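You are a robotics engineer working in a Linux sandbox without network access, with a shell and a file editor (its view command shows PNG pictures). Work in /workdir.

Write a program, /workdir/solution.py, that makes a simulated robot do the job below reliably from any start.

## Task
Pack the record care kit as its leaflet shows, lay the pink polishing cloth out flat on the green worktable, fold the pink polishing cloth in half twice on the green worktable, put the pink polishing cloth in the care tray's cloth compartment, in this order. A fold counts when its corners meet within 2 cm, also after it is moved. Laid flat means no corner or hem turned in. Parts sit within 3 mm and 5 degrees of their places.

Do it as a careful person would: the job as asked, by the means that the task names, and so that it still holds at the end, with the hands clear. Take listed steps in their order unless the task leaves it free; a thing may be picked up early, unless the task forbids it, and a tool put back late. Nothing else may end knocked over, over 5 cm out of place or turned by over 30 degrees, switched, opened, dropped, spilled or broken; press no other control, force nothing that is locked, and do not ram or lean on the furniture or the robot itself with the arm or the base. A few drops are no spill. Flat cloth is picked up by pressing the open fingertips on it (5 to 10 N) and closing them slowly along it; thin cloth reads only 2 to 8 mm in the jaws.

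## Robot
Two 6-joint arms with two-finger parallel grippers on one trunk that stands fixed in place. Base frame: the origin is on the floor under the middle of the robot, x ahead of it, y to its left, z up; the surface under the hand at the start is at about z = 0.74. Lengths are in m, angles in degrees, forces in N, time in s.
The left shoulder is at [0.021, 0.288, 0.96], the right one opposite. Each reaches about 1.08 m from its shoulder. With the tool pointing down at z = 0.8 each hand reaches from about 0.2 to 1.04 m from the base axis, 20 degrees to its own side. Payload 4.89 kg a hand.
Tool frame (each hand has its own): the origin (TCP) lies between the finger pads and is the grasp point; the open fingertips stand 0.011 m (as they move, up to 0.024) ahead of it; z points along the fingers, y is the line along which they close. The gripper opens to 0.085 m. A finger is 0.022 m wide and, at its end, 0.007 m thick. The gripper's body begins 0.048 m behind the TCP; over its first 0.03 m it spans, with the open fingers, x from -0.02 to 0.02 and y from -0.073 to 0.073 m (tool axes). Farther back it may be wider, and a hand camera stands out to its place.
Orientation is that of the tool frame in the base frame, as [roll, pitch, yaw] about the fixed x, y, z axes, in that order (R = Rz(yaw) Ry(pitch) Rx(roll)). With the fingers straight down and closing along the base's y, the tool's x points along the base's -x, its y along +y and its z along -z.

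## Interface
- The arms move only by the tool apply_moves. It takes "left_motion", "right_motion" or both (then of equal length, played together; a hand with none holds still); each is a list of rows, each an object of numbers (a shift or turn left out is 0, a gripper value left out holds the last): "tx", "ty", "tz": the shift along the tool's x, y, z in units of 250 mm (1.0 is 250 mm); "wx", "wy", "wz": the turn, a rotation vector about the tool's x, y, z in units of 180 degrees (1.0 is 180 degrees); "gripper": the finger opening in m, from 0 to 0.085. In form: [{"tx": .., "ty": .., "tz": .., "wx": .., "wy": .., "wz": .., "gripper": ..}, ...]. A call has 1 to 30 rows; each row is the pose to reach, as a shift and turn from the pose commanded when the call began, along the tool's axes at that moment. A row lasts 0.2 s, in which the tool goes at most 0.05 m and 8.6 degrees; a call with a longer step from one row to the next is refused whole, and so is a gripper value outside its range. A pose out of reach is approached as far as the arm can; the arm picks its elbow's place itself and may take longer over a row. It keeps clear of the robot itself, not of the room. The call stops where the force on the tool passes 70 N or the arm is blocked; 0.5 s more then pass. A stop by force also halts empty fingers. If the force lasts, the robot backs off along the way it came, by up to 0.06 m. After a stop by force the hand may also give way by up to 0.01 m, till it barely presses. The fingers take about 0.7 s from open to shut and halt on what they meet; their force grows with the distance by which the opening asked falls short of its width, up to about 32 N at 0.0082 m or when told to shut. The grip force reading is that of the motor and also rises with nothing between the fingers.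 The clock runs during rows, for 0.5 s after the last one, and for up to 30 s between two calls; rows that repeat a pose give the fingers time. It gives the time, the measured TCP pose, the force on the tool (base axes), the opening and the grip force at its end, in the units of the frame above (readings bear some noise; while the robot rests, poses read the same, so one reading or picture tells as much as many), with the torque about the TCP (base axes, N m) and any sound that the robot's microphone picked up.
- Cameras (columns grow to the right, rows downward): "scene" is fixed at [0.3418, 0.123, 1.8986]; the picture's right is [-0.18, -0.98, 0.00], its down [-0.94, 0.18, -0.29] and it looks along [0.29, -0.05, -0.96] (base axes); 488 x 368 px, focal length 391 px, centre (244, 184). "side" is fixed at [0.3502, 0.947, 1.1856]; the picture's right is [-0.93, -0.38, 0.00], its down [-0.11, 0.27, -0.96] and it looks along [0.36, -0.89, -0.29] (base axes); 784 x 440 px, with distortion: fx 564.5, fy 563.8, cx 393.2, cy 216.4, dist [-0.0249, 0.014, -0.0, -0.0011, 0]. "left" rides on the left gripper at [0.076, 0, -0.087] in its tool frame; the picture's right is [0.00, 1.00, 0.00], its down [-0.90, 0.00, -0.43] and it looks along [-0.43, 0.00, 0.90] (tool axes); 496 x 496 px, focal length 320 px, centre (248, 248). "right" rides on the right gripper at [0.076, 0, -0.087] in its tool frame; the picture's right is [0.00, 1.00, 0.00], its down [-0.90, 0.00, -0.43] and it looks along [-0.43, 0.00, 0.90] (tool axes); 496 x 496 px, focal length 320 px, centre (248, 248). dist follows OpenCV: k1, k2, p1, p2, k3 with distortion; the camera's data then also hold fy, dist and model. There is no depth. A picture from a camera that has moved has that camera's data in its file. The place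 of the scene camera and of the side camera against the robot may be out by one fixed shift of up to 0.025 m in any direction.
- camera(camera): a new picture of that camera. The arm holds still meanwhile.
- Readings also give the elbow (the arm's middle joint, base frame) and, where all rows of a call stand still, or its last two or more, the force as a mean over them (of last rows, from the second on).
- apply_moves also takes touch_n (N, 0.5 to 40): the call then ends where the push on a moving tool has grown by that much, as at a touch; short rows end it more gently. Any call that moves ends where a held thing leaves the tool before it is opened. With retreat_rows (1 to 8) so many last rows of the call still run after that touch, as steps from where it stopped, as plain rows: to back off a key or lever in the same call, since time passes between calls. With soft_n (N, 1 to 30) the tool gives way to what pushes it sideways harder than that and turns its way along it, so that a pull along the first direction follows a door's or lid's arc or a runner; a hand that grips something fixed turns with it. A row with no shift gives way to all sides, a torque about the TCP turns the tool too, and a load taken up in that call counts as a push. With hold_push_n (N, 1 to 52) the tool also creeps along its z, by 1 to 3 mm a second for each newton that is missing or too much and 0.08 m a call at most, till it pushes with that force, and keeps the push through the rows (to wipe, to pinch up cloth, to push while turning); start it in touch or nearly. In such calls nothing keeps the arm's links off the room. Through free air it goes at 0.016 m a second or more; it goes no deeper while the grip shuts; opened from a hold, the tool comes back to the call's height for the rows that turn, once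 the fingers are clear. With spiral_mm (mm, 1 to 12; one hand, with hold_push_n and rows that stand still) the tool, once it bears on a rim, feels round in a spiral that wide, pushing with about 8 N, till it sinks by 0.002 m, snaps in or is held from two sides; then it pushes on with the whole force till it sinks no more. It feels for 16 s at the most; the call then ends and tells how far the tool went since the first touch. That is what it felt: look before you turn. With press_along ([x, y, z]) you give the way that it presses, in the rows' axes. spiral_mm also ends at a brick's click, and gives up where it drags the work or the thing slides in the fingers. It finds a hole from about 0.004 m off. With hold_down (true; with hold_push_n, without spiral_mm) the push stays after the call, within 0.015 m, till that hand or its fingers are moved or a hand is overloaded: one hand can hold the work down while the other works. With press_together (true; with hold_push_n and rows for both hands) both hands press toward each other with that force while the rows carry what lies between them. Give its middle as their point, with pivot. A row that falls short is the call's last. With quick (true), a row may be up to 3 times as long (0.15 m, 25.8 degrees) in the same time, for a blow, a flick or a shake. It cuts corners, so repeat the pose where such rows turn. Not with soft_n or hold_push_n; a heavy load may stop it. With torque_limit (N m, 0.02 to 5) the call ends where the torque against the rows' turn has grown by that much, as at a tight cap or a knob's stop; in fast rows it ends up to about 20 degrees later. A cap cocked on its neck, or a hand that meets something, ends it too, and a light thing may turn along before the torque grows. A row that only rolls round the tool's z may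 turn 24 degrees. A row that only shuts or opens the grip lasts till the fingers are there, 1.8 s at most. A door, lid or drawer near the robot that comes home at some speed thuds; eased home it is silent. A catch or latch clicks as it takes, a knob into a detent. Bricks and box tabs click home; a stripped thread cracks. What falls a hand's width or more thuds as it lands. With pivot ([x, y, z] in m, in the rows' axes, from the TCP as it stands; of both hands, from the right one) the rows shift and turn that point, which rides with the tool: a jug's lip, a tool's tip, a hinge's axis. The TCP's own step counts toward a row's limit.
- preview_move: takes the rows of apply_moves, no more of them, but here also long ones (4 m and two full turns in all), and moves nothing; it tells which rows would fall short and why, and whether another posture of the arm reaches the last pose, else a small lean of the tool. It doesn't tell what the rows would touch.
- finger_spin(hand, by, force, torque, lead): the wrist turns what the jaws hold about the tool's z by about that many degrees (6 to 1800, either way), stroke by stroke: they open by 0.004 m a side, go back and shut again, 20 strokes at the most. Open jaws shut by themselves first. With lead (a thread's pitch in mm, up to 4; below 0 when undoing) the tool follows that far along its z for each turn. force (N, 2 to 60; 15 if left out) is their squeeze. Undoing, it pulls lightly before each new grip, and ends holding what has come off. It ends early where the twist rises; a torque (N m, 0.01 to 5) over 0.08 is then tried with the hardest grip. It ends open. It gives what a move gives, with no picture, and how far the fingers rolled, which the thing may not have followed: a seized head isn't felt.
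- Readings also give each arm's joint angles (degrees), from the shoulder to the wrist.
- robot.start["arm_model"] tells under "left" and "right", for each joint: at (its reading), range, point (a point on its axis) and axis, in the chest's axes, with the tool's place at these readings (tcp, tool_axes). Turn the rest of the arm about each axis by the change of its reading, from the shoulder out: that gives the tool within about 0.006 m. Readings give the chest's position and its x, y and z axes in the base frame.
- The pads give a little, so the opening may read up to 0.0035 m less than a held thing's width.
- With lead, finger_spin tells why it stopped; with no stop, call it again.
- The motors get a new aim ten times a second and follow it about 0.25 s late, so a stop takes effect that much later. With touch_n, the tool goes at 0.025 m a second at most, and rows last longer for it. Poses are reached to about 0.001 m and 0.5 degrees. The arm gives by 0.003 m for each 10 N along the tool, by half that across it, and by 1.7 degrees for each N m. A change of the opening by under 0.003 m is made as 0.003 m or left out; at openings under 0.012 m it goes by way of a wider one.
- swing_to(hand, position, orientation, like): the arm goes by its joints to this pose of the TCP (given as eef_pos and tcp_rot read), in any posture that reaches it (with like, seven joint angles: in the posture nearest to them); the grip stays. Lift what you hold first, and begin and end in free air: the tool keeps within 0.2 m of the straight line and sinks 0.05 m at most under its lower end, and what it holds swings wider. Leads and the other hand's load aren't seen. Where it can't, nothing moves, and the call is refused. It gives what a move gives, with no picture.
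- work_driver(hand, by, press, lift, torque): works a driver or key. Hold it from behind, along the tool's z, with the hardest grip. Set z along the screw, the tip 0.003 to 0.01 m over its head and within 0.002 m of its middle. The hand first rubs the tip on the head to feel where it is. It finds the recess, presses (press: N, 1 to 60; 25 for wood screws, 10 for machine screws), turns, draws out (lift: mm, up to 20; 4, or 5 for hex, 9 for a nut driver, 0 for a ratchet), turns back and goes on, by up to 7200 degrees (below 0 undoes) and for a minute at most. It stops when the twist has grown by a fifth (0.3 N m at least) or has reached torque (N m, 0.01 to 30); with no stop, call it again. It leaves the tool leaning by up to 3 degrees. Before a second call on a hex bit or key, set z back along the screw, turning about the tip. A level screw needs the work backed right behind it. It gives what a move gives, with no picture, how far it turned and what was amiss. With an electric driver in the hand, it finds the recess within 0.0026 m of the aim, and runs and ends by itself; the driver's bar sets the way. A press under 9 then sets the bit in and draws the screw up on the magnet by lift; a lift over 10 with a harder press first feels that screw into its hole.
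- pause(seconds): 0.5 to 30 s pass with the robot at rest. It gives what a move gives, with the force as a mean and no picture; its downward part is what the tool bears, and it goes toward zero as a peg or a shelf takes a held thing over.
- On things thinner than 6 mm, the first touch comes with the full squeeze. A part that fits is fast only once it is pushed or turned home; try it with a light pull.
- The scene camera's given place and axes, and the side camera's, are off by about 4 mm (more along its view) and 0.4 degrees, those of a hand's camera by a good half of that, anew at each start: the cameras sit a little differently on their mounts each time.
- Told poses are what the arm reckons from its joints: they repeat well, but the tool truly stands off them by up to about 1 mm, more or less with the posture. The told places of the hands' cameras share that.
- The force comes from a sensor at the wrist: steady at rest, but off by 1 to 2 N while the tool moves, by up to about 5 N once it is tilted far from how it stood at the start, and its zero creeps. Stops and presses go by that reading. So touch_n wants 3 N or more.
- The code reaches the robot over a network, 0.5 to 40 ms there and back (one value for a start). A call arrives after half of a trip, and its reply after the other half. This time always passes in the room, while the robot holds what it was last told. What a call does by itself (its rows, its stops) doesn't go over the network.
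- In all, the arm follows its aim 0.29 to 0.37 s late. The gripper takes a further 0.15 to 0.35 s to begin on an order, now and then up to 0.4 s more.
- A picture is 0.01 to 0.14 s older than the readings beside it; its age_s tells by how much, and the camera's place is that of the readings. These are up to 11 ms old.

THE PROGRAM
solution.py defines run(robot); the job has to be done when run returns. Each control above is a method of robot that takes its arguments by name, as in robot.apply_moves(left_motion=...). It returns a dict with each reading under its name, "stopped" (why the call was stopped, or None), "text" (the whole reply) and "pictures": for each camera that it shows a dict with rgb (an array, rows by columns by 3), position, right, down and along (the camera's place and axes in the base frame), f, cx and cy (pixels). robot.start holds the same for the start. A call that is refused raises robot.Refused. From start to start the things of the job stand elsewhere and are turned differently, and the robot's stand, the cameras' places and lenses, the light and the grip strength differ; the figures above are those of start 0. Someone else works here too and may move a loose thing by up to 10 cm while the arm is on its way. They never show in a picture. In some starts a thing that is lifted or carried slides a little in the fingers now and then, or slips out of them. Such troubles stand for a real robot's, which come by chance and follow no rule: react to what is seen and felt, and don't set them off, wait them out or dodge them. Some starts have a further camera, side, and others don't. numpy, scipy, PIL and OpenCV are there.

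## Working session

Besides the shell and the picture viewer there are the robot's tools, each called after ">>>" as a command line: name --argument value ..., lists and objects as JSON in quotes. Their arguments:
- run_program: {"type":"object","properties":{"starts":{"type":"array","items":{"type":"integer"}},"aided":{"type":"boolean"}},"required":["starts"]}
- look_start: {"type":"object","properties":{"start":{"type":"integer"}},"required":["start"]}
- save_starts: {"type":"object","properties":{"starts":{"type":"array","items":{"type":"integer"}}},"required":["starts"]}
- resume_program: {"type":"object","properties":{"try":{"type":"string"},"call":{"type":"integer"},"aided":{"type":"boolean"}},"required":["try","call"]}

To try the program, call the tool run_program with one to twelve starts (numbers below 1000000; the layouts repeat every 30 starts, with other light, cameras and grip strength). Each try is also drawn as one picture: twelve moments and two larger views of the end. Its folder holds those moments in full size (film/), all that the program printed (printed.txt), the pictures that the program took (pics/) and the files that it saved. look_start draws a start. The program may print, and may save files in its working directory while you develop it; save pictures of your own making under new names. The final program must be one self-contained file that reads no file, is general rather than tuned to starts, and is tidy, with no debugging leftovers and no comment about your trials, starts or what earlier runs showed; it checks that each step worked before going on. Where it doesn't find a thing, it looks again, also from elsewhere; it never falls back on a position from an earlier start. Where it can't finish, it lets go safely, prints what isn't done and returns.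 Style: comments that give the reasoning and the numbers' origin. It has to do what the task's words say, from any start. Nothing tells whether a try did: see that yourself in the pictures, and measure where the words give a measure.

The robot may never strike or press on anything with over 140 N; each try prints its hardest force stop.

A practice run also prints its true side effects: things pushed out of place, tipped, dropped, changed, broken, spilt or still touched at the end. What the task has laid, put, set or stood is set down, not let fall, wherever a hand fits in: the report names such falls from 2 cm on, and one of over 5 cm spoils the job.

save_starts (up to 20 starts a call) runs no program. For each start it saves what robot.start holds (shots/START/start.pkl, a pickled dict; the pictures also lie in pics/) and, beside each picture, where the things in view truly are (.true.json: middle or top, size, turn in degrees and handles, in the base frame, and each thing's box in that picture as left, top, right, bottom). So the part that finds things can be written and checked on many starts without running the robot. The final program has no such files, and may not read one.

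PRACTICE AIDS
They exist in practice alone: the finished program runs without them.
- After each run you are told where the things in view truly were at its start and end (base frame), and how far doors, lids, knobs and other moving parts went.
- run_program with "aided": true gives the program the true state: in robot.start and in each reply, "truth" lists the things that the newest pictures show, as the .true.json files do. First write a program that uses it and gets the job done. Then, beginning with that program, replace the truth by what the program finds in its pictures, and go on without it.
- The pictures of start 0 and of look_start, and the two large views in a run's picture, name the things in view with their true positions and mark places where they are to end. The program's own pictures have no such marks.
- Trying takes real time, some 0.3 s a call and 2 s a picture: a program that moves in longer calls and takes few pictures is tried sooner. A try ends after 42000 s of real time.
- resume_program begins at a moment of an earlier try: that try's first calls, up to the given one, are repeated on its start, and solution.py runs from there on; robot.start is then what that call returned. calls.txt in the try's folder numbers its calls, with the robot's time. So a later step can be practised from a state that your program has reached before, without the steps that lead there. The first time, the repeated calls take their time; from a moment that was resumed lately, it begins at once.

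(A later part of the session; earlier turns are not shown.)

```bash
cd /workdir; ls; ls dev; wc -l solution.py; cat dev/k3.py
```

```text
__pycache__
dev
log.txt
pics
runs
shots
solution.py
src
src_v034
src_v035
src_v037
src_v040
src_v046
src_v049
src_v054
src_v055
src_v056
src_v057
src_v058
src_v059
src_v060
start0
t1.py
t2.py
R.sh
base0.py
base1.py
build.sh
c0.py
c1.py
c2.py
c3.py
c4.py
c5.py
c6.py
cf.py
cg.py
ch.py
cl.sh
colstat.py
coltab.py
cq.py
crop.py
cs.py
cx.py
d2.py
de.py
dl.py
e1.py
e2.py
e3.py
e4.py
e5.py
e6.py
e7.py
e8.py
f1.py
f2.py
f2.sh
f3.py
f4.py
fl.sh
flat.py
fp.py
g1.py
g10.py
g11.py
g2.py
g3.py
g4.py
g5.py
g6.py
g7.py
g8.py
g9.py
gp.py
gs.py
h1.py
h2.py
h3.py
hang.py
ins.py
k0.py
k1.py
k2.py
k3.py
left.py
lg.sh
lib.py
log.txt
m1.py
md.py
mkq.py
mkstate.py
mock.py
mock2.py
mock3.py
mont.py
mounts.pkl
ov.py
ov.sh
ov2.py
p1.py
p2.py
pc.py
prof.py
q0.py
q1.py
qs.py
r0.py
r1.py
r2.py
res.sh
rs.sh
s1.py
sh.py
shim.py
sl.py
state.py
state2.py
sv.py
trace.py
tray_fit.py
tv.py
util.py
v1.py
x1.py
x10.py
x11.py
x12.py
x2.py
x3.py
x4.py
x5.py
x6.py
x7.py
x8.py
x9.py
zh.py
zs.py
zz.py
2567 solution.py
LIMIT[0] = 1050
cheat()
def now(): return _time.time() - SPY[0].t0
def probe(f, hand, point, yaw, depths=(0.004, 0.002, 0.0)):
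    top = with_tip(level(point, TABLE_Z + 0.03), yaw)
    f.arms.move(grip={hand: 0.0}, settle=1, **{hand: [at_height(f.arms.aim[hand], max(f.arms.aim[hand][2, 3], top[2, 3])), top]})
    z0 = f.arms.force(hand)[2]; out = []
    for d in depths:
        f.arms.play({hand: [with_tip(level(point, TABLE_Z + d), yaw)] * 3}, sprung=True)
        out.append('%.1f@%.1f' % (1000 * (tip_of(f.arms.pose(hand))[2] - TABLE_Z), f.arms.force(hand)[2] - z0))
    f.arms.move(**{hand: top}); return ' '.join(out)
def probe_quarter(f, cloth):
    F = look_truth()[0] / 1000; out = unit(F[:, :2].mean(0) - cloth.middle); tip = cloth.tip(out); out = unit(tip - cloth.middle)
    hand = 'left'; yaw = wrap(bearing(out) - 90, 180); f.rise(); f.aside('right')
    f.arms.travel(grip={hand: 0.0}, left=with_tip(level(tip, TABLE_Z + 0.08), yaw))
    log('R depth', f0(np.sort((tip - F[:, :2]) @ out * 1000)))
    for name, d, ds in (('table', -0.03, (0.0, -0.002)), ('d15', 0.008, (0.003, 0.001, -0.001)), ('d25', 0.018, (0.003, 0.001, -0.001)), ('mid', 0.08, (0.003, 0.001, -0.001))):
        log('R probe', name, probe(f, hand, tip - d * out, yaw, ds))
    f.rise(); rec('probed')
def finish_fold(f, heading, way):
    def dr(self, *a, **k):
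        if not SPY[0].tag.startswith('fold_twice'): return _dr(self, *a, **k)
        side(); SPY[0].camera('left'); rec('hang'); x = _dr(self, *a, **k); SPY[0].camera('left'); return x
    ClothHands.drape = dr
    f.lay_doubled(heading, heading, way, f.spot + 0.075 * way, HALF_HANG, drag=0.125); f.let_go(*HANDS)
    cloth = f.see((0.34, 0.42), TABLE_Z + 0.004)
    if rec('free', cloth=cloth) < 50: probe_quarter(f, cloth)
def across(f, cloth):
    out = cloth.axis(LEFT); u = AX[0] = -left_of(out); heading, way = bearing(out), left_of(out)
    S = strip_order(u)[0]; inner = RNG.choice([0.026, 0.034]); lean = RNG.choice([30, 45]); opening = inner + 0.006
    hems = cloth.edge(out) - (inner - opening / 2) * out + 0.007 * u; fold = cloth.edge(-out) + 0.009 * out
    left = f.pinches('left', heading - 90, [(hems, opening)], 3 * out)
    if not f.take({'drift': -out}, left=left): log('R across missed'); f.let_go('left'); return
    T = look_truth()[0][ORDER]; log('R across %.0f %d gap %.1f' % (1000 * inner, lean, 1000 * f.arms.gap('left')), 'moved', f0((T - S)[:, :2] @ out), 'al', f0((T - S)[:, :2] @ u))
    f.arms.move(left=with_tip(f.tip('left') + 0.004 * UP, f.yaw('left'), lean * out), step=0.02)
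    right = f.pinches('right', heading, [(fold, 0.047)], -5 * out)[0]
    f.arms.travel(grip={'right': 0.047}, right=[shifted(right.frame, level(-0.08 * out, 0.16)), shifted(right.frame, 0.10 * UP)])
    log('R right down', f.set_down(right=right)); f.close(['right'], firmly=True)
    if f.holds(*HANDS): finish_fold(f, heading, way)
    else: f.let_go(*HANDS)
def stats(f, cloth):
    out = cloth.axis(LEFT); u = AX[0] = -left_of(out); heading, way = bearing(out), left_of(out)
    strip_order(u); last = False
    for k in range(9):
        global FIRM_PRESS, CLOSING_STEP
        S = look_truth()[0][ORDER] / 1000; mt, ml = (S[0] + S[3])[:2] / 2, (S[1] + S[2])[:2] / 2
        if k: cloth = f.see((0.34, 0.42), TABLE_Z + 0.002); out = cloth.axis(LEFT); heading, way = bearing(out), left_of(out); u = AX[0] = -way
        if max(dist(S[0], S[1]), dist(S[2], S[3])) > 0.018 or min(dist(S[0], S[3]), dist(S[1], S[2])) < 0.24: log('R spoilt'); return
        opening = RNG.choice([0.036, 0.042, 0.048, 0.054]); FIRM_PRESS = RNG.choice([10, 17, 28]); depth = RNG.choice([0.006, 0.012, 0.018]); w = RNG.choice([0.5, 1.0]); first = RNG.choice([0, 0, 0.010, 0.022])
        e = cloth.edge(out); hems = e - depth * out + u * ((mt + w * (ml - mt) - e) @ u); fold = cloth.edge(-out) + 0.009 * out
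        left = f.pinches('left', heading - 180, [(hems, opening)]); right = f.pinches('right', heading, [(fold, 0.047)], -5 * out)
        f.approach(left=left[0], right=right[0])
        if first:
            keep, FIRM_PRESS = FIRM_PRESS, 17; f.set_down(right=right[0]); _pi(f, ['right'], firmly=True); f.lift(['right'], first - 0.009); FIRM_PRESS = keep
            SPY[0].camera('left'); f.set_down(left=left[0]); _pi(f, ['left'], firmly=True)
        else:
            f.set_down(left=left[0], right=right[0]); _pi(f, HANDS, firmly=True)
        T = look_truth()[0][ORDER]; SPY[0].camera('left'); ln = lambda X: abs((X[:, :2] - 1000 * hems) @ u); gap = 1000 * f.arms.gap('left')
        log('R P', k, 'o%.0f F%d d%.0f w%.1f first%.0f' % (1000 * opening, FIRM_PRESS, 1000 * depth, w, 1000 * first), 'delta %.0f' % (1000 * (ml - mt) @ u), 'gap %.1f %.1f' % (gap, 1000 * f.arms.gap('right')), 'gath', f0(ln(1000 * S) - ln(T)))
        FIRM_PRESS = 17
        if k >= 4 and gap >= 3.4 and f.holds(*HANDS): return finish_fold(f, heading, way)
        f.arms.move(step=0.01, **{h: shifted(f.arms.aim[h], (TABLE_Z + 0.005 - f.tip(h)[2]) * UP) for h in HANDS})
        f.unpinch(HANDS, 0.060); f.lift(HANDS, 0.03)
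def body(r, f):
    while now() < 850:
        cloth = flat_and_strip(f); SPY[0].tag = 'fold_twice'
        u = -left_of(cloth.axis(LEFT)); rec_strip('strip', u)
        (across if RNG.random() < 0.45 else stats)(f, cloth)
run = guarded(body)
```

>>> run_program --starts '[421,451,883,913,94,124,96,126,110,140,123,351]' --aided true

```text
start 421: the program ran to its end; ended at 405 s after 234 calls; force stops 0; side effects: none; picture: runs/066_start421/film.png
truly, at the start (base frame, m): record care tray middle [0.677, -0.2, 0.761], turned -90.0 degrees; blue cleaner bottle middle [0.556, 0.121, 0.788], turned 67.0 degrees; orange cleaner bottle middle [0.53, -0.385, 0.776], turned -93.0 degrees; yellow stylus brush middle [0.53, -0.082, 0.774], turned -90.0 degrees; silver record weight middle [0.446, -0.027, 0.768], turned 152.0 degrees; black stylus scale middle [0.465, -0.365, 0.76], turned -84.0 degrees; walnut record brush middle [0.461, -0.23, 0.765], turned -104.0 degrees; green bubble level middle [0.478, -0.118, 0.76], turned -64.0 degrees; brass spindle adapter middle [0.53, -0.31, 0.765], turned -88.0 degrees; red stylus box middle [0.53, -0.148, 0.762], turned -85.0 degrees; purple stylus gel pot middle [0.533, -0.232, 0.762], turned -95.0 degrees; pink polishing cloth middle [0.75, 0.341, 0.758], its own corners [[0.761, 0.466, 0.76], [0.75, 0.364, 0.741], [0.83, 0.269, 0.741], [0.659, 0.336, 0.741]], 32% lying open; green worktable top [0.72, -0.18, 0.74], turned -90.0 degrees; care tray's cloth compartment top [0.677, -0.079, 0.755], turned -90.0 degrees; beige work board middle [0.605, -0.2, 0.744], turned -90.0 degrees
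truly, at the end (base frame, m): record care tray middle [0.677, -0.2, 0.761], turned -90.0 degrees; blue cleaner bottle middle [0.735, -0.254, 0.802], turned 78.0 degrees; orange cleaner bottle middle [0.53, -0.385, 0.776], turned -93.0 degrees; yellow stylus brush middle [0.53, -0.082, 0.774], turned -90.0 degrees; silver record weight middle [0.675, -0.264, 0.774], turned 146.0 degrees; black stylus scale middle [0.465, -0.365, 0.76], turned -84.0 degrees; walnut record brush middle [0.461, -0.23, 0.765], turned -104.0 degrees; green bubble level middle [0.478, -0.118, 0.76], turned -64.0 degrees; brass spindle adapter middle [0.53, -0.31, 0.765], turned -88.0 degrees; red stylus box middle [0.53, -0.148, 0.762], turned -85.0 degrees; purple stylus gel pot middle [0.533, -0.232, 0.762], turned -95.0 degrees; pink polishing cloth middle [0.693, 0.143, 0.752], its own corners [[0.571, 0.156, 0.754], [0.755, 0.28, 0.741], [0.647, 0.139, 0.741], [0.648, 0.096, 0.751]], 40% lying open; green worktable top [0.72, -0.18, 0.74], turned -90.0 degrees; care tray's cloth compartment top [0.677, -0.079, 0.755], turned -90.0 degrees

start 451: the program ran to its end; ended at 378 s after 228 calls; force stops 0; side effects: none; picture: runs/066_start451/film.png
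truly, at the start (base frame, m): record care tray middle [0.677, -0.2, 0.761], turned -90.0 degrees; blue cleaner bottle middle [0.556, 0.121, 0.788], turned 67.0 degrees; orange cleaner bottle middle [0.53, -0.385, 0.776], turned -93.0 degrees; yellow stylus brush middle [0.53, -0.082, 0.774], turned -90.0 degrees; silver record weight middle [0.446, -0.027, 0.768], turned 152.0 degrees; black stylus scale middle [0.465, -0.365, 0.76], turned -84.0 degrees; walnut record brush middle [0.461, -0.23, 0.765], turned -104.0 degrees; green bubble level middle [0.478, -0.118, 0.76], turned -64.0 degrees; brass spindle adapter middle [0.53, -0.31, 0.765], turned -88.0 degrees; red stylus box middle [0.53, -0.148, 0.762], turned -85.0 degrees; purple stylus gel pot middle [0.533, -0.232, 0.762], turned -95.0 degrees; pink polishing cloth middle [0.75, 0.341, 0.758], its own corners [[0.761, 0.466, 0.76], [0.75, 0.364, 0.741], [0.83, 0.269, 0.741], [0.659, 0.336, 0.741]], 32% lying open; green worktable top [0.72, -0.18, 0.74], turned -90.0 degrees; care tray's cloth compartment top [0.677, -0.079, 0.755], turned -90.0 degrees; beige work board middle [0.605, -0.2, 0.744], turned -90.0 degrees
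truly, at the end (base frame, m): record care tray middle [0.677, -0.2, 0.761], turned -90.0 degrees; blue cleaner bottle middle [0.735, -0.255, 0.802], turned 87.0 degrees; orange cleaner bottle middle [0.53, -0.385, 0.776], turned -93.0 degrees; yellow stylus brush middle [0.53, -0.082, 0.774], turned -90.0 degrees; silver record weight middle [0.675, -0.265, 0.774], turned 155.0 degrees; walnut record brush middle [0.461, -0.23, 0.765], turned -104.0 degrees; green bubble level middle [0.478, -0.118, 0.76], turned -64.0 degrees; brass spindle adapter middle [0.53, -0.31, 0.765], turned -88.0 degrees; red stylus box middle [0.53, -0.148, 0.762], turned -85.0 degrees; purple stylus gel pot middle [0.533, -0.232, 0.762], turned -95.0 degrees; pink polishing cloth middle [0.565, 0.167, 0.754], its own corners [[0.66, 0.108, 0.748], [0.604, 0.069, 0.741], [0.462, 0.109, 0.776], [0.535, 0.197, 0.741]], 33% lying open; green worktable top [0.72, -0.18, 0.74], turned -90.0 degrees; care tray's cloth compartment top [0.677, -0.079, 0.755], turned -90.0 degrees

start 883: the program ran to its end; ended at 366 s after 211 calls; force stops 0; side effects: none; picture: runs/066_start883/film.png
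truly, at the start (base frame, m): record care tray middle [0.627, -0.25, 0.761], turned -90.0 degrees; blue cleaner bottle middle [0.515, 0.021, 0.788], turned 137.0 degrees; orange cleaner bottle middle [0.491, -0.442, 0.776], turned -176.0 degrees; yellow stylus brush middle [0.48, -0.132, 0.774], turned -90.0 degrees; silver record weight middle [0.389, -0.107, 0.768], turned 170.0 degrees; black stylus scale middle [0.408, -0.485, 0.756], turned 180.0 degrees; walnut record brush middle [0.415, -0.29, 0.765], turned -94.0 degrees; green bubble level middle [0.392, -0.18, 0.76], turned 19.0 degrees; brass spindle adapter middle [0.48, -0.36, 0.765], turned -88.0 degrees; red stylus box middle [0.493, -0.195, 0.762], turned -111.0 degrees; purple stylus gel pot middle [0.487, -0.292, 0.762], turned 122.0 degrees; pink polishing cloth middle [0.679, 0.285, 0.757], its own corners [[0.685, 0.403, 0.741], [0.703, 0.303, 0.741], [0.764, 0.22, 0.741], [0.58, 0.271, 0.741]], 33% lying open; green worktable top [0.67, -0.23, 0.74], turned -90.0 degrees; care tray's cloth compartment top [0.627, -0.129, 0.755], turned -90.0 degrees; beige work board middle [0.555, -0.25, 0.744], turned -90.0 degrees
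truly, at the end (base frame, m): record care tray middle [0.627, -0.25, 0.761], turned -90.0 degrees; blue cleaner bottle middle [0.685, -0.305, 0.802], turned 152.0 degrees; orange cleaner bottle middle [0.491, -0.442, 0.776], turned -176.0 degrees; yellow stylus brush middle [0.48, -0.132, 0.774], turned -90.0 degrees; silver record weight middle [0.624, -0.315, 0.774], turned 169.0 degrees; black stylus scale middle [0.408, -0.485, 0.756], turned 180.0 degrees; walnut record brush middle [0.415, -0.29, 0.765], turned -94.0 degrees; green bubble level middle [0.392, -0.18, 0.76], turned 19.0 degrees; brass spindle adapter middle [0.48, -0.36, 0.765], turned -88.0 degrees; red stylus box middle [0.493, -0.195, 0.762], turned -111.0 degrees; purple stylus gel pot middle [0.487, -0.292, 0.762], turned 122.0 degrees; pink polishing cloth middle [0.705, 0.198, 0.749], its own corners [[0.766, 0.028, 0.741], [0.62, 0.166, 0.748], [0.666, 0.277, 0.742], [0.648, 0.25, 0.741]], 43% lying open; green worktable top [0.67, -0.23, 0.74], turned -90.0 degrees; care tray's cloth compartment top [0.627, -0.129, 0.755], turned -90.0 degrees; care kit leaflet middle [1.048, 0.2, 0.975], turned -91.0 degrees

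start 913: the program ran to its end; ended at 409 s after 240 calls; force stops 0; side effects: none; picture: runs/066_start913/film.png
truly, at the start (base frame, m): record care tray middle [0.627, -0.25, 0.761], turned -90.0 degrees; blue cleaner bottle middle [0.515, 0.021, 0.788], turned 137.0 degrees; orange cleaner bottle middle [0.491, -0.442, 0.776], turned -176.0 degrees; yellow stylus brush middle [0.48, -0.132, 0.774], turned -90.0 degrees; silver record weight middle [0.389, -0.107, 0.768], turned 170.0 degrees; black stylus scale middle [0.408, -0.485, 0.756], turned 180.0 degrees; walnut record brush middle [0.415, -0.29, 0.765], turned -94.0 degrees; green bubble level middle [0.392, -0.18, 0.76], turned 19.0 degrees; brass spindle adapter middle [0.48, -0.36, 0.765], turned -88.0 degrees; red stylus box middle [0.493, -0.195, 0.762], turned -111.0 degrees; purple stylus gel pot middle [0.487, -0.292, 0.762], turned 122.0 degrees; pink polishing cloth middle [0.679, 0.285, 0.757], its own corners [[0.685, 0.403, 0.741], [0.703, 0.303, 0.741], [0.764, 0.22, 0.741], [0.58, 0.271, 0.741]], 33% lying open; green worktable top [0.67, -0.23, 0.74], turned -90.0 degrees; care tray's cloth compartment top [0.627, -0.129, 0.755], turned -90.0 degrees; beige work board middle [0.555, -0.25, 0.744], turned -90.0 degrees
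truly, at the end (base frame, m): record care tray middle [0.627, -0.25, 0.761], turned -90.0 degrees; blue cleaner bottle middle [0.685, -0.305, 0.802], turned 151.0 degrees; yellow stylus brush middle [0.48, -0.132, 0.774], turned -90.0 degrees; silver record weight middle [0.626, -0.315, 0.774], turned 164.0 degrees; black stylus scale middle [0.408, -0.486, 0.756], turned 180.0 degrees; walnut record brush middle [0.415, -0.29, 0.765], turned -94.0 degrees; green bubble level middle [0.392, -0.18, 0.76], turned 19.0 degrees; brass spindle adapter middle [0.48, -0.36, 0.765], turned -88.0 degrees; red stylus box middle [0.493, -0.195, 0.762], turned -111.0 degrees; purple stylus gel pot middle [0.487, -0.292, 0.762], turned 122.0 degrees; pink polishing cloth middle [0.668, 0.134, 0.746], its own corners [[0.696, 0.24, 0.741], [0.71, 0.102, 0.741], [0.634, -0.031, 0.751], [0.51, 0.185, 0.741]], 76% lying open; green worktable top [0.67, -0.23, 0.74], turned -90.0 degrees; care tray's cloth compartment top [0.627, -0.129, 0.755], turned -90.0 degrees

start 94: the program ran to its end; ended at 347 s after 209 calls; force stops 0; side effects: none; picture: runs/066_start94/film.png
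truly, at the start (base frame, m): record care tray middle [0.577, -0.1, 0.761], turned -90.0 degrees; blue cleaner bottle middle [0.485, 0.237, 0.788], turned -55.0 degrees; orange cleaner bottle middle [0.413, -0.261, 0.776], turned 101.0 degrees; yellow stylus brush middle [0.451, 0.046, 0.774], turned -112.0 degrees; silver record weight middle [0.374, 0.078, 0.768], turned -70.0 degrees; black stylus scale middle [0.377, -0.341, 0.756], turned 30.0 degrees; walnut record brush middle [0.365, -0.14, 0.765], turned -94.0 degrees; green bubble level middle [0.363, 0.001, 0.76], turned 169.0 degrees; brass spindle adapter middle [0.43, -0.21, 0.765], turned -88.0 degrees; red stylus box middle [0.436, 0.002, 0.762], turned -5.0 degrees; purple stylus gel pot middle [0.433, -0.132, 0.762], turned -95.0 degrees; pink polishing cloth middle [0.644, 0.416, 0.759], its own corners [[0.619, 0.539, 0.753], [0.625, 0.436, 0.741], [0.741, 0.332, 0.741], [0.545, 0.4, 0.741]], 36% lying open; green worktable top [0.62, -0.08, 0.74], turned -90.0 degrees; care tray's cloth compartment top [0.577, 0.021, 0.755], turned -90.0 degrees; beige work board middle [0.505, -0.1, 0.744], turned -90.0 degrees; box leaflet middle [0.995, -0.53, 0.975], turned -90.0 degrees
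truly, at the end (base frame, m): record care tray middle [0.577, -0.1, 0.761], turned -90.0 degrees; blue cleaner bottle middle [0.634, -0.155, 0.802], turned -35.0 degrees; orange cleaner bottle middle [0.413, -0.261, 0.776], turned 101.0 degrees; yellow stylus brush middle [0.451, 0.046, 0.774], turned -112.0 degrees; silver record weight middle [0.574, -0.165, 0.774], turned -67.0 degrees; black stylus scale middle [0.377, -0.341, 0.756], turned 30.0 degrees; walnut record brush middle [0.365, -0.14, 0.765], turned -94.0 degrees; green bubble level middle [0.363, 0.001, 0.76], turned 169.0 degrees; brass spindle adapter middle [0.43, -0.21, 0.765], turned -88.0 degrees; red stylus box middle [0.436, 0.002, 0.762], turned -5.0 degrees; purple stylus gel pot middle [0.433, -0.132, 0.762], turned -95.0 degrees; pink polishing cloth middle [0.494, 0.317, 0.744], its own corners [[0.435, 0.197, 0.742], [0.437, 0.44, 0.757], [0.431, 0.42, 0.756], [0.442, 0.186, 0.742]], 49% lying open; green worktable top [0.62, -0.08, 0.74], turned -90.0 degrees; care tray's cloth compartment top [0.577, 0.021, 0.755], turned -90.0 degrees

start 124: the program ran to its end; ended at 434 s after 268 calls; force stops 0; side effects: none; picture: runs/066_start124/film.png
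truly, at the start (base frame, m): record care tray middle [0.577, -0.1, 0.761], turned -90.0 degrees; blue cleaner bottle middle [0.485, 0.237, 0.788], turned -55.0 degrees; orange cleaner bottle middle [0.413, -0.261, 0.776], turned 101.0 degrees; yellow stylus brush middle [0.451, 0.046, 0.774], turned -112.0 degrees; silver record weight middle [0.374, 0.078, 0.768], turned -70.0 degrees; black stylus scale middle [0.377, -0.341, 0.756], turned 30.0 degrees; walnut record brush middle [0.365, -0.14, 0.765], turned -94.0 degrees; green bubble level middle [0.363, 0.001, 0.76], turned 169.0 degrees; brass spindle adapter middle [0.43, -0.21, 0.765], turned -88.0 degrees; red stylus box middle [0.436, 0.002, 0.762], turned -5.0 degrees; purple stylus gel pot middle [0.433, -0.132, 0.762], turned -95.0 degrees; pink polishing cloth middle [0.644, 0.416, 0.759], its own corners [[0.619, 0.539, 0.753], [0.625, 0.436, 0.741], [0.741, 0.332, 0.741], [0.545, 0.4, 0.741]], 36% lying open; green worktable top [0.62, -0.08, 0.74], turned -90.0 degrees; care tray's cloth compartment top [0.577, 0.021, 0.755], turned -90.0 degrees; care kit leaflet middle [0.995, 0.37, 0.975], turned -90.0 degrees; beige work board middle [0.505, -0.1, 0.744], turned -90.0 degrees
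truly, at the end (base frame, m): record care tray middle [0.577, -0.1, 0.761], turned -90.0 degrees; blue cleaner bottle middle [0.635, -0.155, 0.802], turned -37.0 degrees; orange cleaner bottle middle [0.413, -0.261, 0.776], turned 101.0 degrees; yellow stylus brush middle [0.451, 0.046, 0.774], turned -112.0 degrees; silver record weight middle [0.575, -0.165, 0.774], turned -75.0 degrees; black stylus scale middle [0.377, -0.341, 0.756], turned 30.0 degrees; green bubble level middle [0.363, 0.001, 0.76], turned 169.0 degrees; brass spindle adapter middle [0.43, -0.21, 0.765], turned -88.0 degrees; red stylus box middle [0.436, 0.002, 0.762], turned -5.0 degrees; purple stylus gel pot middle [0.433, -0.132, 0.762], turned -95.0 degrees; pink polishing cloth middle [0.555, 0.291, 0.743], its own corners [[0.678, 0.42, 0.75], [0.674, 0.167, 0.748], [0.437, 0.165, 0.763], [0.447, 0.407, 0.741]], 93% lying open; green worktable top [0.62, -0.08, 0.74], turned -90.0 degrees; care tray's cloth compartment top [0.577, 0.021, 0.755], turned -90.0 degrees

start 96: the program ran to its end; ended at 375 s after 225 calls; force stops 0; side effects: none; picture: runs/066_start96/film.png
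truly, at the start (base frame, m): record care tray middle [0.527, -0.2, 0.761], turned -90.0 degrees; blue cleaner bottle middle [0.425, 0.087, 0.788], turned -117.0 degrees; orange cleaner bottle middle [0.399, -0.375, 0.776], turned 25.0 degrees; yellow stylus brush middle [0.393, -0.072, 0.774], turned 57.0 degrees; silver record weight middle [0.288, -0.02, 0.768], turned -77.0 degrees; black stylus scale middle [0.307, -0.431, 0.758], turned 145.0 degrees; walnut record brush middle [0.315, -0.24, 0.765], turned -94.0 degrees; green bubble level middle [0.319, -0.142, 0.76], turned -110.0 degrees; brass spindle adapter middle [0.38, -0.31, 0.765], turned -88.0 degrees; red stylus box middle [0.38, -0.148, 0.762], turned -85.0 degrees; purple stylus gel pot middle [0.383, -0.232, 0.762], turned -95.0 degrees; pink polishing cloth middle [0.646, 0.368, 0.757], its own corners [[0.667, 0.485, 0.741], [0.661, 0.384, 0.741], [0.722, 0.296, 0.741], [0.547, 0.36, 0.741]], 33% lying open; green worktable top [0.57, -0.18, 0.74], turned -90.0 degrees; care tray's cloth compartment top [0.527, -0.079, 0.755], turned -90.0 degrees; care kit leaflet middle [0.95, 0.257, 0.975], turned -91.0 degrees; beige work board middle [0.455, -0.2, 0.744], turned -90.0 degrees
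truly, at the end (base frame, m): record care tray middle [0.527, -0.2, 0.761], turned -90.0 degrees; blue cleaner bottle middle [0.586, -0.255, 0.802], turned -104.0 degrees; orange cleaner bottle middle [0.399, -0.375, 0.776], turned 25.0 degrees; yellow stylus brush middle [0.393, -0.072, 0.774], turned 57.0 degrees; silver record weight middle [0.526, -0.265, 0.774], turned -78.0 degrees; black stylus scale middle [0.307, -0.431, 0.758], turned 145.0 degrees; walnut record brush middle [0.315, -0.24, 0.765], turned -94.0 degrees; green bubble level middle [0.319, -0.142, 0.76], turned -110.0 degrees; brass spindle adapter middle [0.38, -0.31, 0.765], turned -88.0 degrees; red stylus box middle [0.38, -0.148, 0.762], turned -85.0 degrees; purple stylus gel pot middle [0.383, -0.232, 0.762], turned -95.0 degrees; pink polishing cloth middle [0.472, 0.204, 0.75], its own corners [[0.43, 0.072, 0.748], [0.494, 0.277, 0.745], [0.558, 0.297, 0.746], [0.431, 0.107, 0.741]], 32% lying open; green worktable top [0.57, -0.18, 0.74], turned -90.0 degrees; care tray's cloth compartment top [0.527, -0.079, 0.755], turned -90.0 degrees; care kit leaflet middle [0.95, 0.257, 0.975], turned -91.0 degrees

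start 126: the program ran to its end; ended at 404 s after 263 calls; force stops 0; side effects: none; picture: runs/066_start126/film.png
truly, at the start (base frame, m): record care tray middle [0.527, -0.2, 0.761], turned -90.0 degrees; blue cleaner bottle middle [0.425, 0.088, 0.788], turned -117.0 degrees; orange cleaner bottle middle [0.399, -0.375, 0.776], turned 25.0 degrees; yellow stylus brush middle [0.393, -0.072, 0.774], turned 57.0 degrees; silver record weight middle [0.288, -0.02, 0.768], turned -77.0 degrees; black stylus scale middle [0.308, -0.431, 0.758], turned 145.0 degrees; walnut record brush middle [0.315, -0.24, 0.765], turned -94.0 degrees; green bubble level middle [0.319, -0.142, 0.76], turned -110.0 degrees; brass spindle adapter middle [0.38, -0.31, 0.765], turned -88.0 degrees; red stylus box middle [0.38, -0.148, 0.762], turned -85.0 degrees; purple stylus gel pot middle [0.383, -0.232, 0.762], turned -95.0 degrees; pink polishing cloth middle [0.646, 0.368, 0.757], its own corners [[0.666, 0.485, 0.741], [0.661, 0.384, 0.741], [0.722, 0.297, 0.741], [0.547, 0.36, 0.741]], 33% lying open; green worktable top [0.57, -0.18, 0.74], turned -90.0 degrees; care tray's cloth compartment top [0.527, -0.079, 0.755], turned -90.0 degrees; care kit leaflet middle [0.95, 0.257, 0.975], turned -91.0 degrees; beige work board middle [0.455, -0.2, 0.744], turned -90.0 degrees
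truly, at the end (base frame, m): record care tray middle [0.527, -0.2, 0.761], turned -90.0 degrees; blue cleaner bottle middle [0.585, -0.254, 0.802], turned -105.0 degrees; orange cleaner bottle middle [0.399, -0.375, 0.776], turned 25.0 degrees; yellow stylus brush middle [0.393, -0.072, 0.774], turned 57.0 degrees; silver record weight middle [0.525, -0.265, 0.774], turned -72.0 degrees; black stylus scale middle [0.308, -0.431, 0.758], turned 145.0 degrees; walnut record brush middle [0.315, -0.24, 0.765], turned -94.0 degrees; green bubble level middle [0.319, -0.142, 0.76], turned -110.0 degrees; brass spindle adapter middle [0.38, -0.31, 0.765], turned -88.0 degrees; red stylus box middle [0.38, -0.148, 0.762], turned -85.0 degrees; purple stylus gel pot middle [0.383, -0.232, 0.762], turned -95.0 degrees; pink polishing cloth middle [0.566, 0.192, 0.746], its own corners [[0.602, 0.27, 0.741], [0.644, 0.217, 0.755], [0.652, 0.23, 0.741], [0.569, 0.281, 0.742]], 31% lying open; care tray's cloth compartment top [0.527, -0.079, 0.755], turned -90.0 degrees; care kit leaflet middle [0.95, 0.257, 0.975], turned -91.0 degrees

start 110: the program ran to its end; ended at 384 s after 228 calls; force stops 0; side effects: none; picture: runs/066_start110/film.png
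truly, at the start (base frame, m): record care tray middle [0.725, -0.209, 0.761], turned -91.0 degrees; blue cleaner bottle middle [0.6, 0.126, 0.788], turned 55.0 degrees; orange cleaner bottle middle [0.575, -0.392, 0.776], turned -94.0 degrees; yellow stylus brush middle [0.579, -0.089, 0.774], turned -91.0 degrees; silver record weight middle [0.489, -0.014, 0.768], turned -150.0 degrees; black stylus scale middle [0.51, -0.371, 0.76], turned -85.0 degrees; walnut record brush middle [0.512, -0.246, 0.765], turned -95.0 degrees; green bubble level middle [0.541, -0.084, 0.76], turned 0.0 degrees; brass spindle adapter middle [0.572, -0.33, 0.765], turned 54.0 degrees; red stylus box middle [0.578, -0.155, 0.762], turned -86.0 degrees; purple stylus gel pot middle [0.58, -0.239, 0.762], turned -96.0 degrees; pink polishing cloth middle [0.768, 0.384, 0.759], its own corners [[0.81, 0.499, 0.742], [0.799, 0.394, 0.741], [0.84, 0.309, 0.741], [0.671, 0.383, 0.741]], 31% lying open; green worktable top [0.77, -0.18, 0.74], turned -90.0 degrees; care tray's cloth compartment top [0.726, -0.088, 0.755], turned -91.0 degrees; beige work board middle [0.653, -0.208, 0.744], turned -91.0 degrees
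truly, at the end (base frame, m): record care tray middle [0.725, -0.209, 0.761], turned -91.0 degrees; blue cleaner bottle middle [0.782, -0.265, 0.802], turned 69.0 degrees; orange cleaner bottle middle [0.575, -0.392, 0.776], turned -94.0 degrees; yellow stylus brush middle [0.579, -0.089, 0.774], turned -91.0 degrees; silver record weight middle [0.721, -0.274, 0.774], turned -139.0 degrees; black stylus scale middle [0.51, -0.371, 0.76], turned -85.0 degrees; walnut record brush middle [0.512, -0.246, 0.765], turned -95.0 degrees; green bubble level middle [0.541, -0.084, 0.76], turned 0.0 degrees; brass spindle adapter middle [0.572, -0.33, 0.765], turned 54.0 degrees; red stylus box middle [0.578, -0.155, 0.762], turned -86.0 degrees; purple stylus gel pot middle [0.58, -0.239, 0.762], turned -96.0 degrees; pink polishing cloth middle [0.54, 0.192, 0.747], its own corners [[0.481, 0.092, 0.741], [0.479, 0.074, 0.741], [0.48, 0.315, 0.751], [0.481, 0.299, 0.741]], 45% lying open; care tray's cloth compartment top [0.726, -0.088, 0.755], turned -91.0 degrees

start 140: the program ran to its end; ended at 352 s after 225 calls; force stops 0; side effects: none; picture: runs/066_start140/film.png
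truly, at the start (base frame, m): record care tray middle [0.725, -0.209, 0.761], turned -91.0 degrees; blue cleaner bottle middle [0.599, 0.126, 0.788], turned 55.0 degrees; orange cleaner bottle middle [0.575, -0.392, 0.776], turned -94.0 degrees; yellow stylus brush middle [0.579, -0.089, 0.774], turned -91.0 degrees; silver record weight middle [0.489, -0.014, 0.768], turned -150.0 degrees; black stylus scale middle [0.511, -0.371, 0.76], turned -85.0 degrees; walnut record brush middle [0.512, -0.246, 0.765], turned -95.0 degrees; green bubble level middle [0.541, -0.083, 0.76], turned 0.0 degrees; brass spindle adapter middle [0.572, -0.33, 0.765], turned 54.0 degrees; red stylus box middle [0.578, -0.155, 0.762], turned -86.0 degrees; purple stylus gel pot middle [0.58, -0.239, 0.762], turned -96.0 degrees; pink polishing cloth middle [0.768, 0.384, 0.759], its own corners [[0.809, 0.499, 0.742], [0.799, 0.394, 0.741], [0.84, 0.31, 0.741], [0.671, 0.383, 0.741]], 31% lying open; green worktable top [0.77, -0.18, 0.74], turned -90.0 degrees; care tray's cloth compartment top [0.726, -0.088, 0.755], turned -91.0 degrees; beige work board middle [0.653, -0.208, 0.744], turned -91.0 degrees
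truly, at the end (base frame, m): record care tray middle [0.725, -0.209, 0.761], turned -91.0 degrees; blue cleaner bottle middle [0.781, -0.265, 0.802], turned 68.0 degrees; orange cleaner bottle middle [0.575, -0.392, 0.776], turned -94.0 degrees; yellow stylus brush middle [0.579, -0.089, 0.774], turned -91.0 degrees; silver record weight middle [0.722, -0.274, 0.774], turned -154.0 degrees; black stylus scale middle [0.511, -0.371, 0.76], turned -85.0 degrees; walnut record brush middle [0.512, -0.246, 0.765], turned -95.0 degrees; green bubble level middle [0.541, -0.083, 0.76], turned 0.0 degrees; brass spindle adapter middle [0.572, -0.33, 0.765], turned 54.0 degrees; red stylus box middle [0.578, -0.155, 0.762], turned -86.0 degrees; purple stylus gel pot middle [0.58, -0.239, 0.762], turned -96.0 degrees; pink polishing cloth middle [0.634, 0.195, 0.743], its own corners [[0.742, 0.281, 0.743], [0.74, 0.28, 0.741], [0.496, 0.222, 0.744], [0.508, 0.229, 0.746]], 50% lying open; green worktable top [0.77, -0.18, 0.74], turned -90.0 degrees; care tray's cloth compartment top [0.726, -0.088, 0.755], turned -91.0 degrees; beige work board middle [0.653, -0.208, 0.744], turned -91.0 degrees

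start 123: the program ran to its end; ended at 397 s after 221 calls; force stops 0; side effects: none; picture: runs/066_start123/film.png
truly, at the start (base frame, m): record care tray middle [0.677, -0.15, 0.761], turned -90.0 degrees; blue cleaner bottle middle [0.611, 0.141, 0.788], turned 48.0 degrees; orange cleaner bottle middle [0.53, -0.335, 0.776], turned -93.0 degrees; yellow stylus brush middle [0.53, -0.068, 0.774], turned -18.0 degrees; silver record weight middle [0.502, 0.06, 0.768], turned 12.0 degrees; black stylus scale middle [0.461, -0.389, 0.757], turned 47.0 degrees; walnut record brush middle [0.465, -0.19, 0.765], turned -94.0 degrees; green bubble level middle [0.489, -0.051, 0.76], turned -180.0 degrees; brass spindle adapter middle [0.529, -0.281, 0.765], turned -137.0 degrees; red stylus box middle [0.527, -0.126, 0.762], turned 167.0 degrees; purple stylus gel pot middle [0.533, -0.182, 0.762], turned -95.0 degrees; pink polishing cloth middle [0.74, 0.424, 0.757], its own corners [[0.738, 0.53, 0.741], [0.739, 0.445, 0.741], [0.821, 0.36, 0.741], [0.644, 0.418, 0.741]], 32% lying open; green worktable top [0.72, -0.13, 0.74], turned -90.0 degrees; care tray's cloth compartment top [0.677, -0.029, 0.755], turned -90.0 degrees; beige work board middle [0.605, -0.15, 0.744], turned -90.0 degrees
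truly, at the end (base frame, m): record care tray middle [0.677, -0.15, 0.761], turned -90.0 degrees; blue cleaner bottle middle [0.735, -0.204, 0.802], turned 58.0 degrees; orange cleaner bottle middle [0.53, -0.335, 0.776], turned -93.0 degrees; yellow stylus brush middle [0.53, -0.068, 0.774], turned -18.0 degrees; silver record weight middle [0.675, -0.214, 0.774], turned 8.0 degrees; black stylus scale middle [0.461, -0.389, 0.757], turned 47.0 degrees; walnut record brush middle [0.465, -0.19, 0.765], turned -94.0 degrees; green bubble level middle [0.489, -0.051, 0.76], turned -180.0 degrees; brass spindle adapter middle [0.529, -0.281, 0.765], turned -137.0 degrees; red stylus box middle [0.527, -0.126, 0.762], turned 167.0 degrees; purple stylus gel pot middle [0.533, -0.182, 0.762], turned -95.0 degrees; pink polishing cloth middle [0.631, 0.273, 0.745], its own corners [[0.726, 0.281, 0.759], [0.519, 0.398, 0.757], [0.516, 0.156, 0.761], [0.755, 0.166, 0.75]], 82% lying open; green worktable top [0.72, -0.13, 0.74], turned -90.0 degrees; care tray's cloth compartment top [0.677, -0.029, 0.755], turned -90.0 degrees

start 351: the program ran to its end; ended at 361 s after 223 calls; force stops 0; side effects: none; picture: runs/066_start351/film.png
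truly, at the start (base frame, m): record care tray middle [0.677, -0.15, 0.761], turned -90.0 degrees; blue cleaner bottle middle [0.475, 0.14, 0.758], turned -178.0 degrees; orange cleaner bottle middle [0.53, -0.335, 0.776], turned -93.0 degrees; yellow stylus brush middle [0.523, -0.01, 0.774], turned -2.0 degrees; silver record weight middle [0.601, 0.123, 0.759], turned 86.0 degrees; black stylus scale middle [0.465, -0.315, 0.76], turned -84.0 degrees; walnut record brush middle [0.465, -0.19, 0.765], turned -94.0 degrees; green bubble level middle [0.418, -0.024, 0.756], turned -60.0 degrees; brass spindle adapter middle [0.53, -0.26, 0.765], turned -88.0 degrees; red stylus box middle [0.53, -0.098, 0.762], turned -85.0 degrees; purple stylus gel pot middle [0.539, -0.174, 0.762], turned -9.0 degrees; pink polishing cloth middle [0.772, 0.362, 0.758], its own corners [[0.782, 0.467, 0.741], [0.788, 0.376, 0.741], [0.846, 0.293, 0.741], [0.676, 0.363, 0.741]], 31% lying open; green worktable top [0.72, -0.13, 0.74], turned -90.0 degrees; care tray's cloth compartment top [0.677, -0.029, 0.755], turned -90.0 degrees; beige work board middle [0.605, -0.15, 0.744], turned -90.0 degrees
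truly, at the end (base frame, m): record care tray middle [0.677, -0.15, 0.761], turned -90.0 degrees; blue cleaner bottle middle [0.735, -0.204, 0.802], turned -145.0 degrees; orange cleaner bottle middle [0.53, -0.335, 0.776], turned -93.0 degrees; yellow stylus brush middle [0.523, -0.01, 0.774], turned -2.0 degrees; silver record weight middle [0.675, -0.215, 0.774], turned 90.0 degrees; black stylus scale middle [0.465, -0.315, 0.76], turned -84.0 degrees; walnut record brush middle [0.465, -0.19, 0.765], turned -94.0 degrees; green bubble level middle [0.418, -0.024, 0.756], turned -60.0 degrees; brass spindle adapter middle [0.53, -0.26, 0.765], turned -88.0 degrees; red stylus box middle [0.53, -0.098, 0.762], turned -85.0 degrees; purple stylus gel pot middle [0.539, -0.174, 0.762], turned -9.0 degrees; pink polishing cloth middle [0.706, 0.24, 0.749], its own corners [[0.699, 0.313, 0.744], [0.683, 0.286, 0.741], [0.633, 0.136, 0.741], [0.675, 0.14, 0.748]], 38% lying open; green worktable top [0.72, -0.13, 0.74], turned -90.0 degrees; care tray's cloth compartment top [0.677, -0.029, 0.755], turned -90.0 degrees
```

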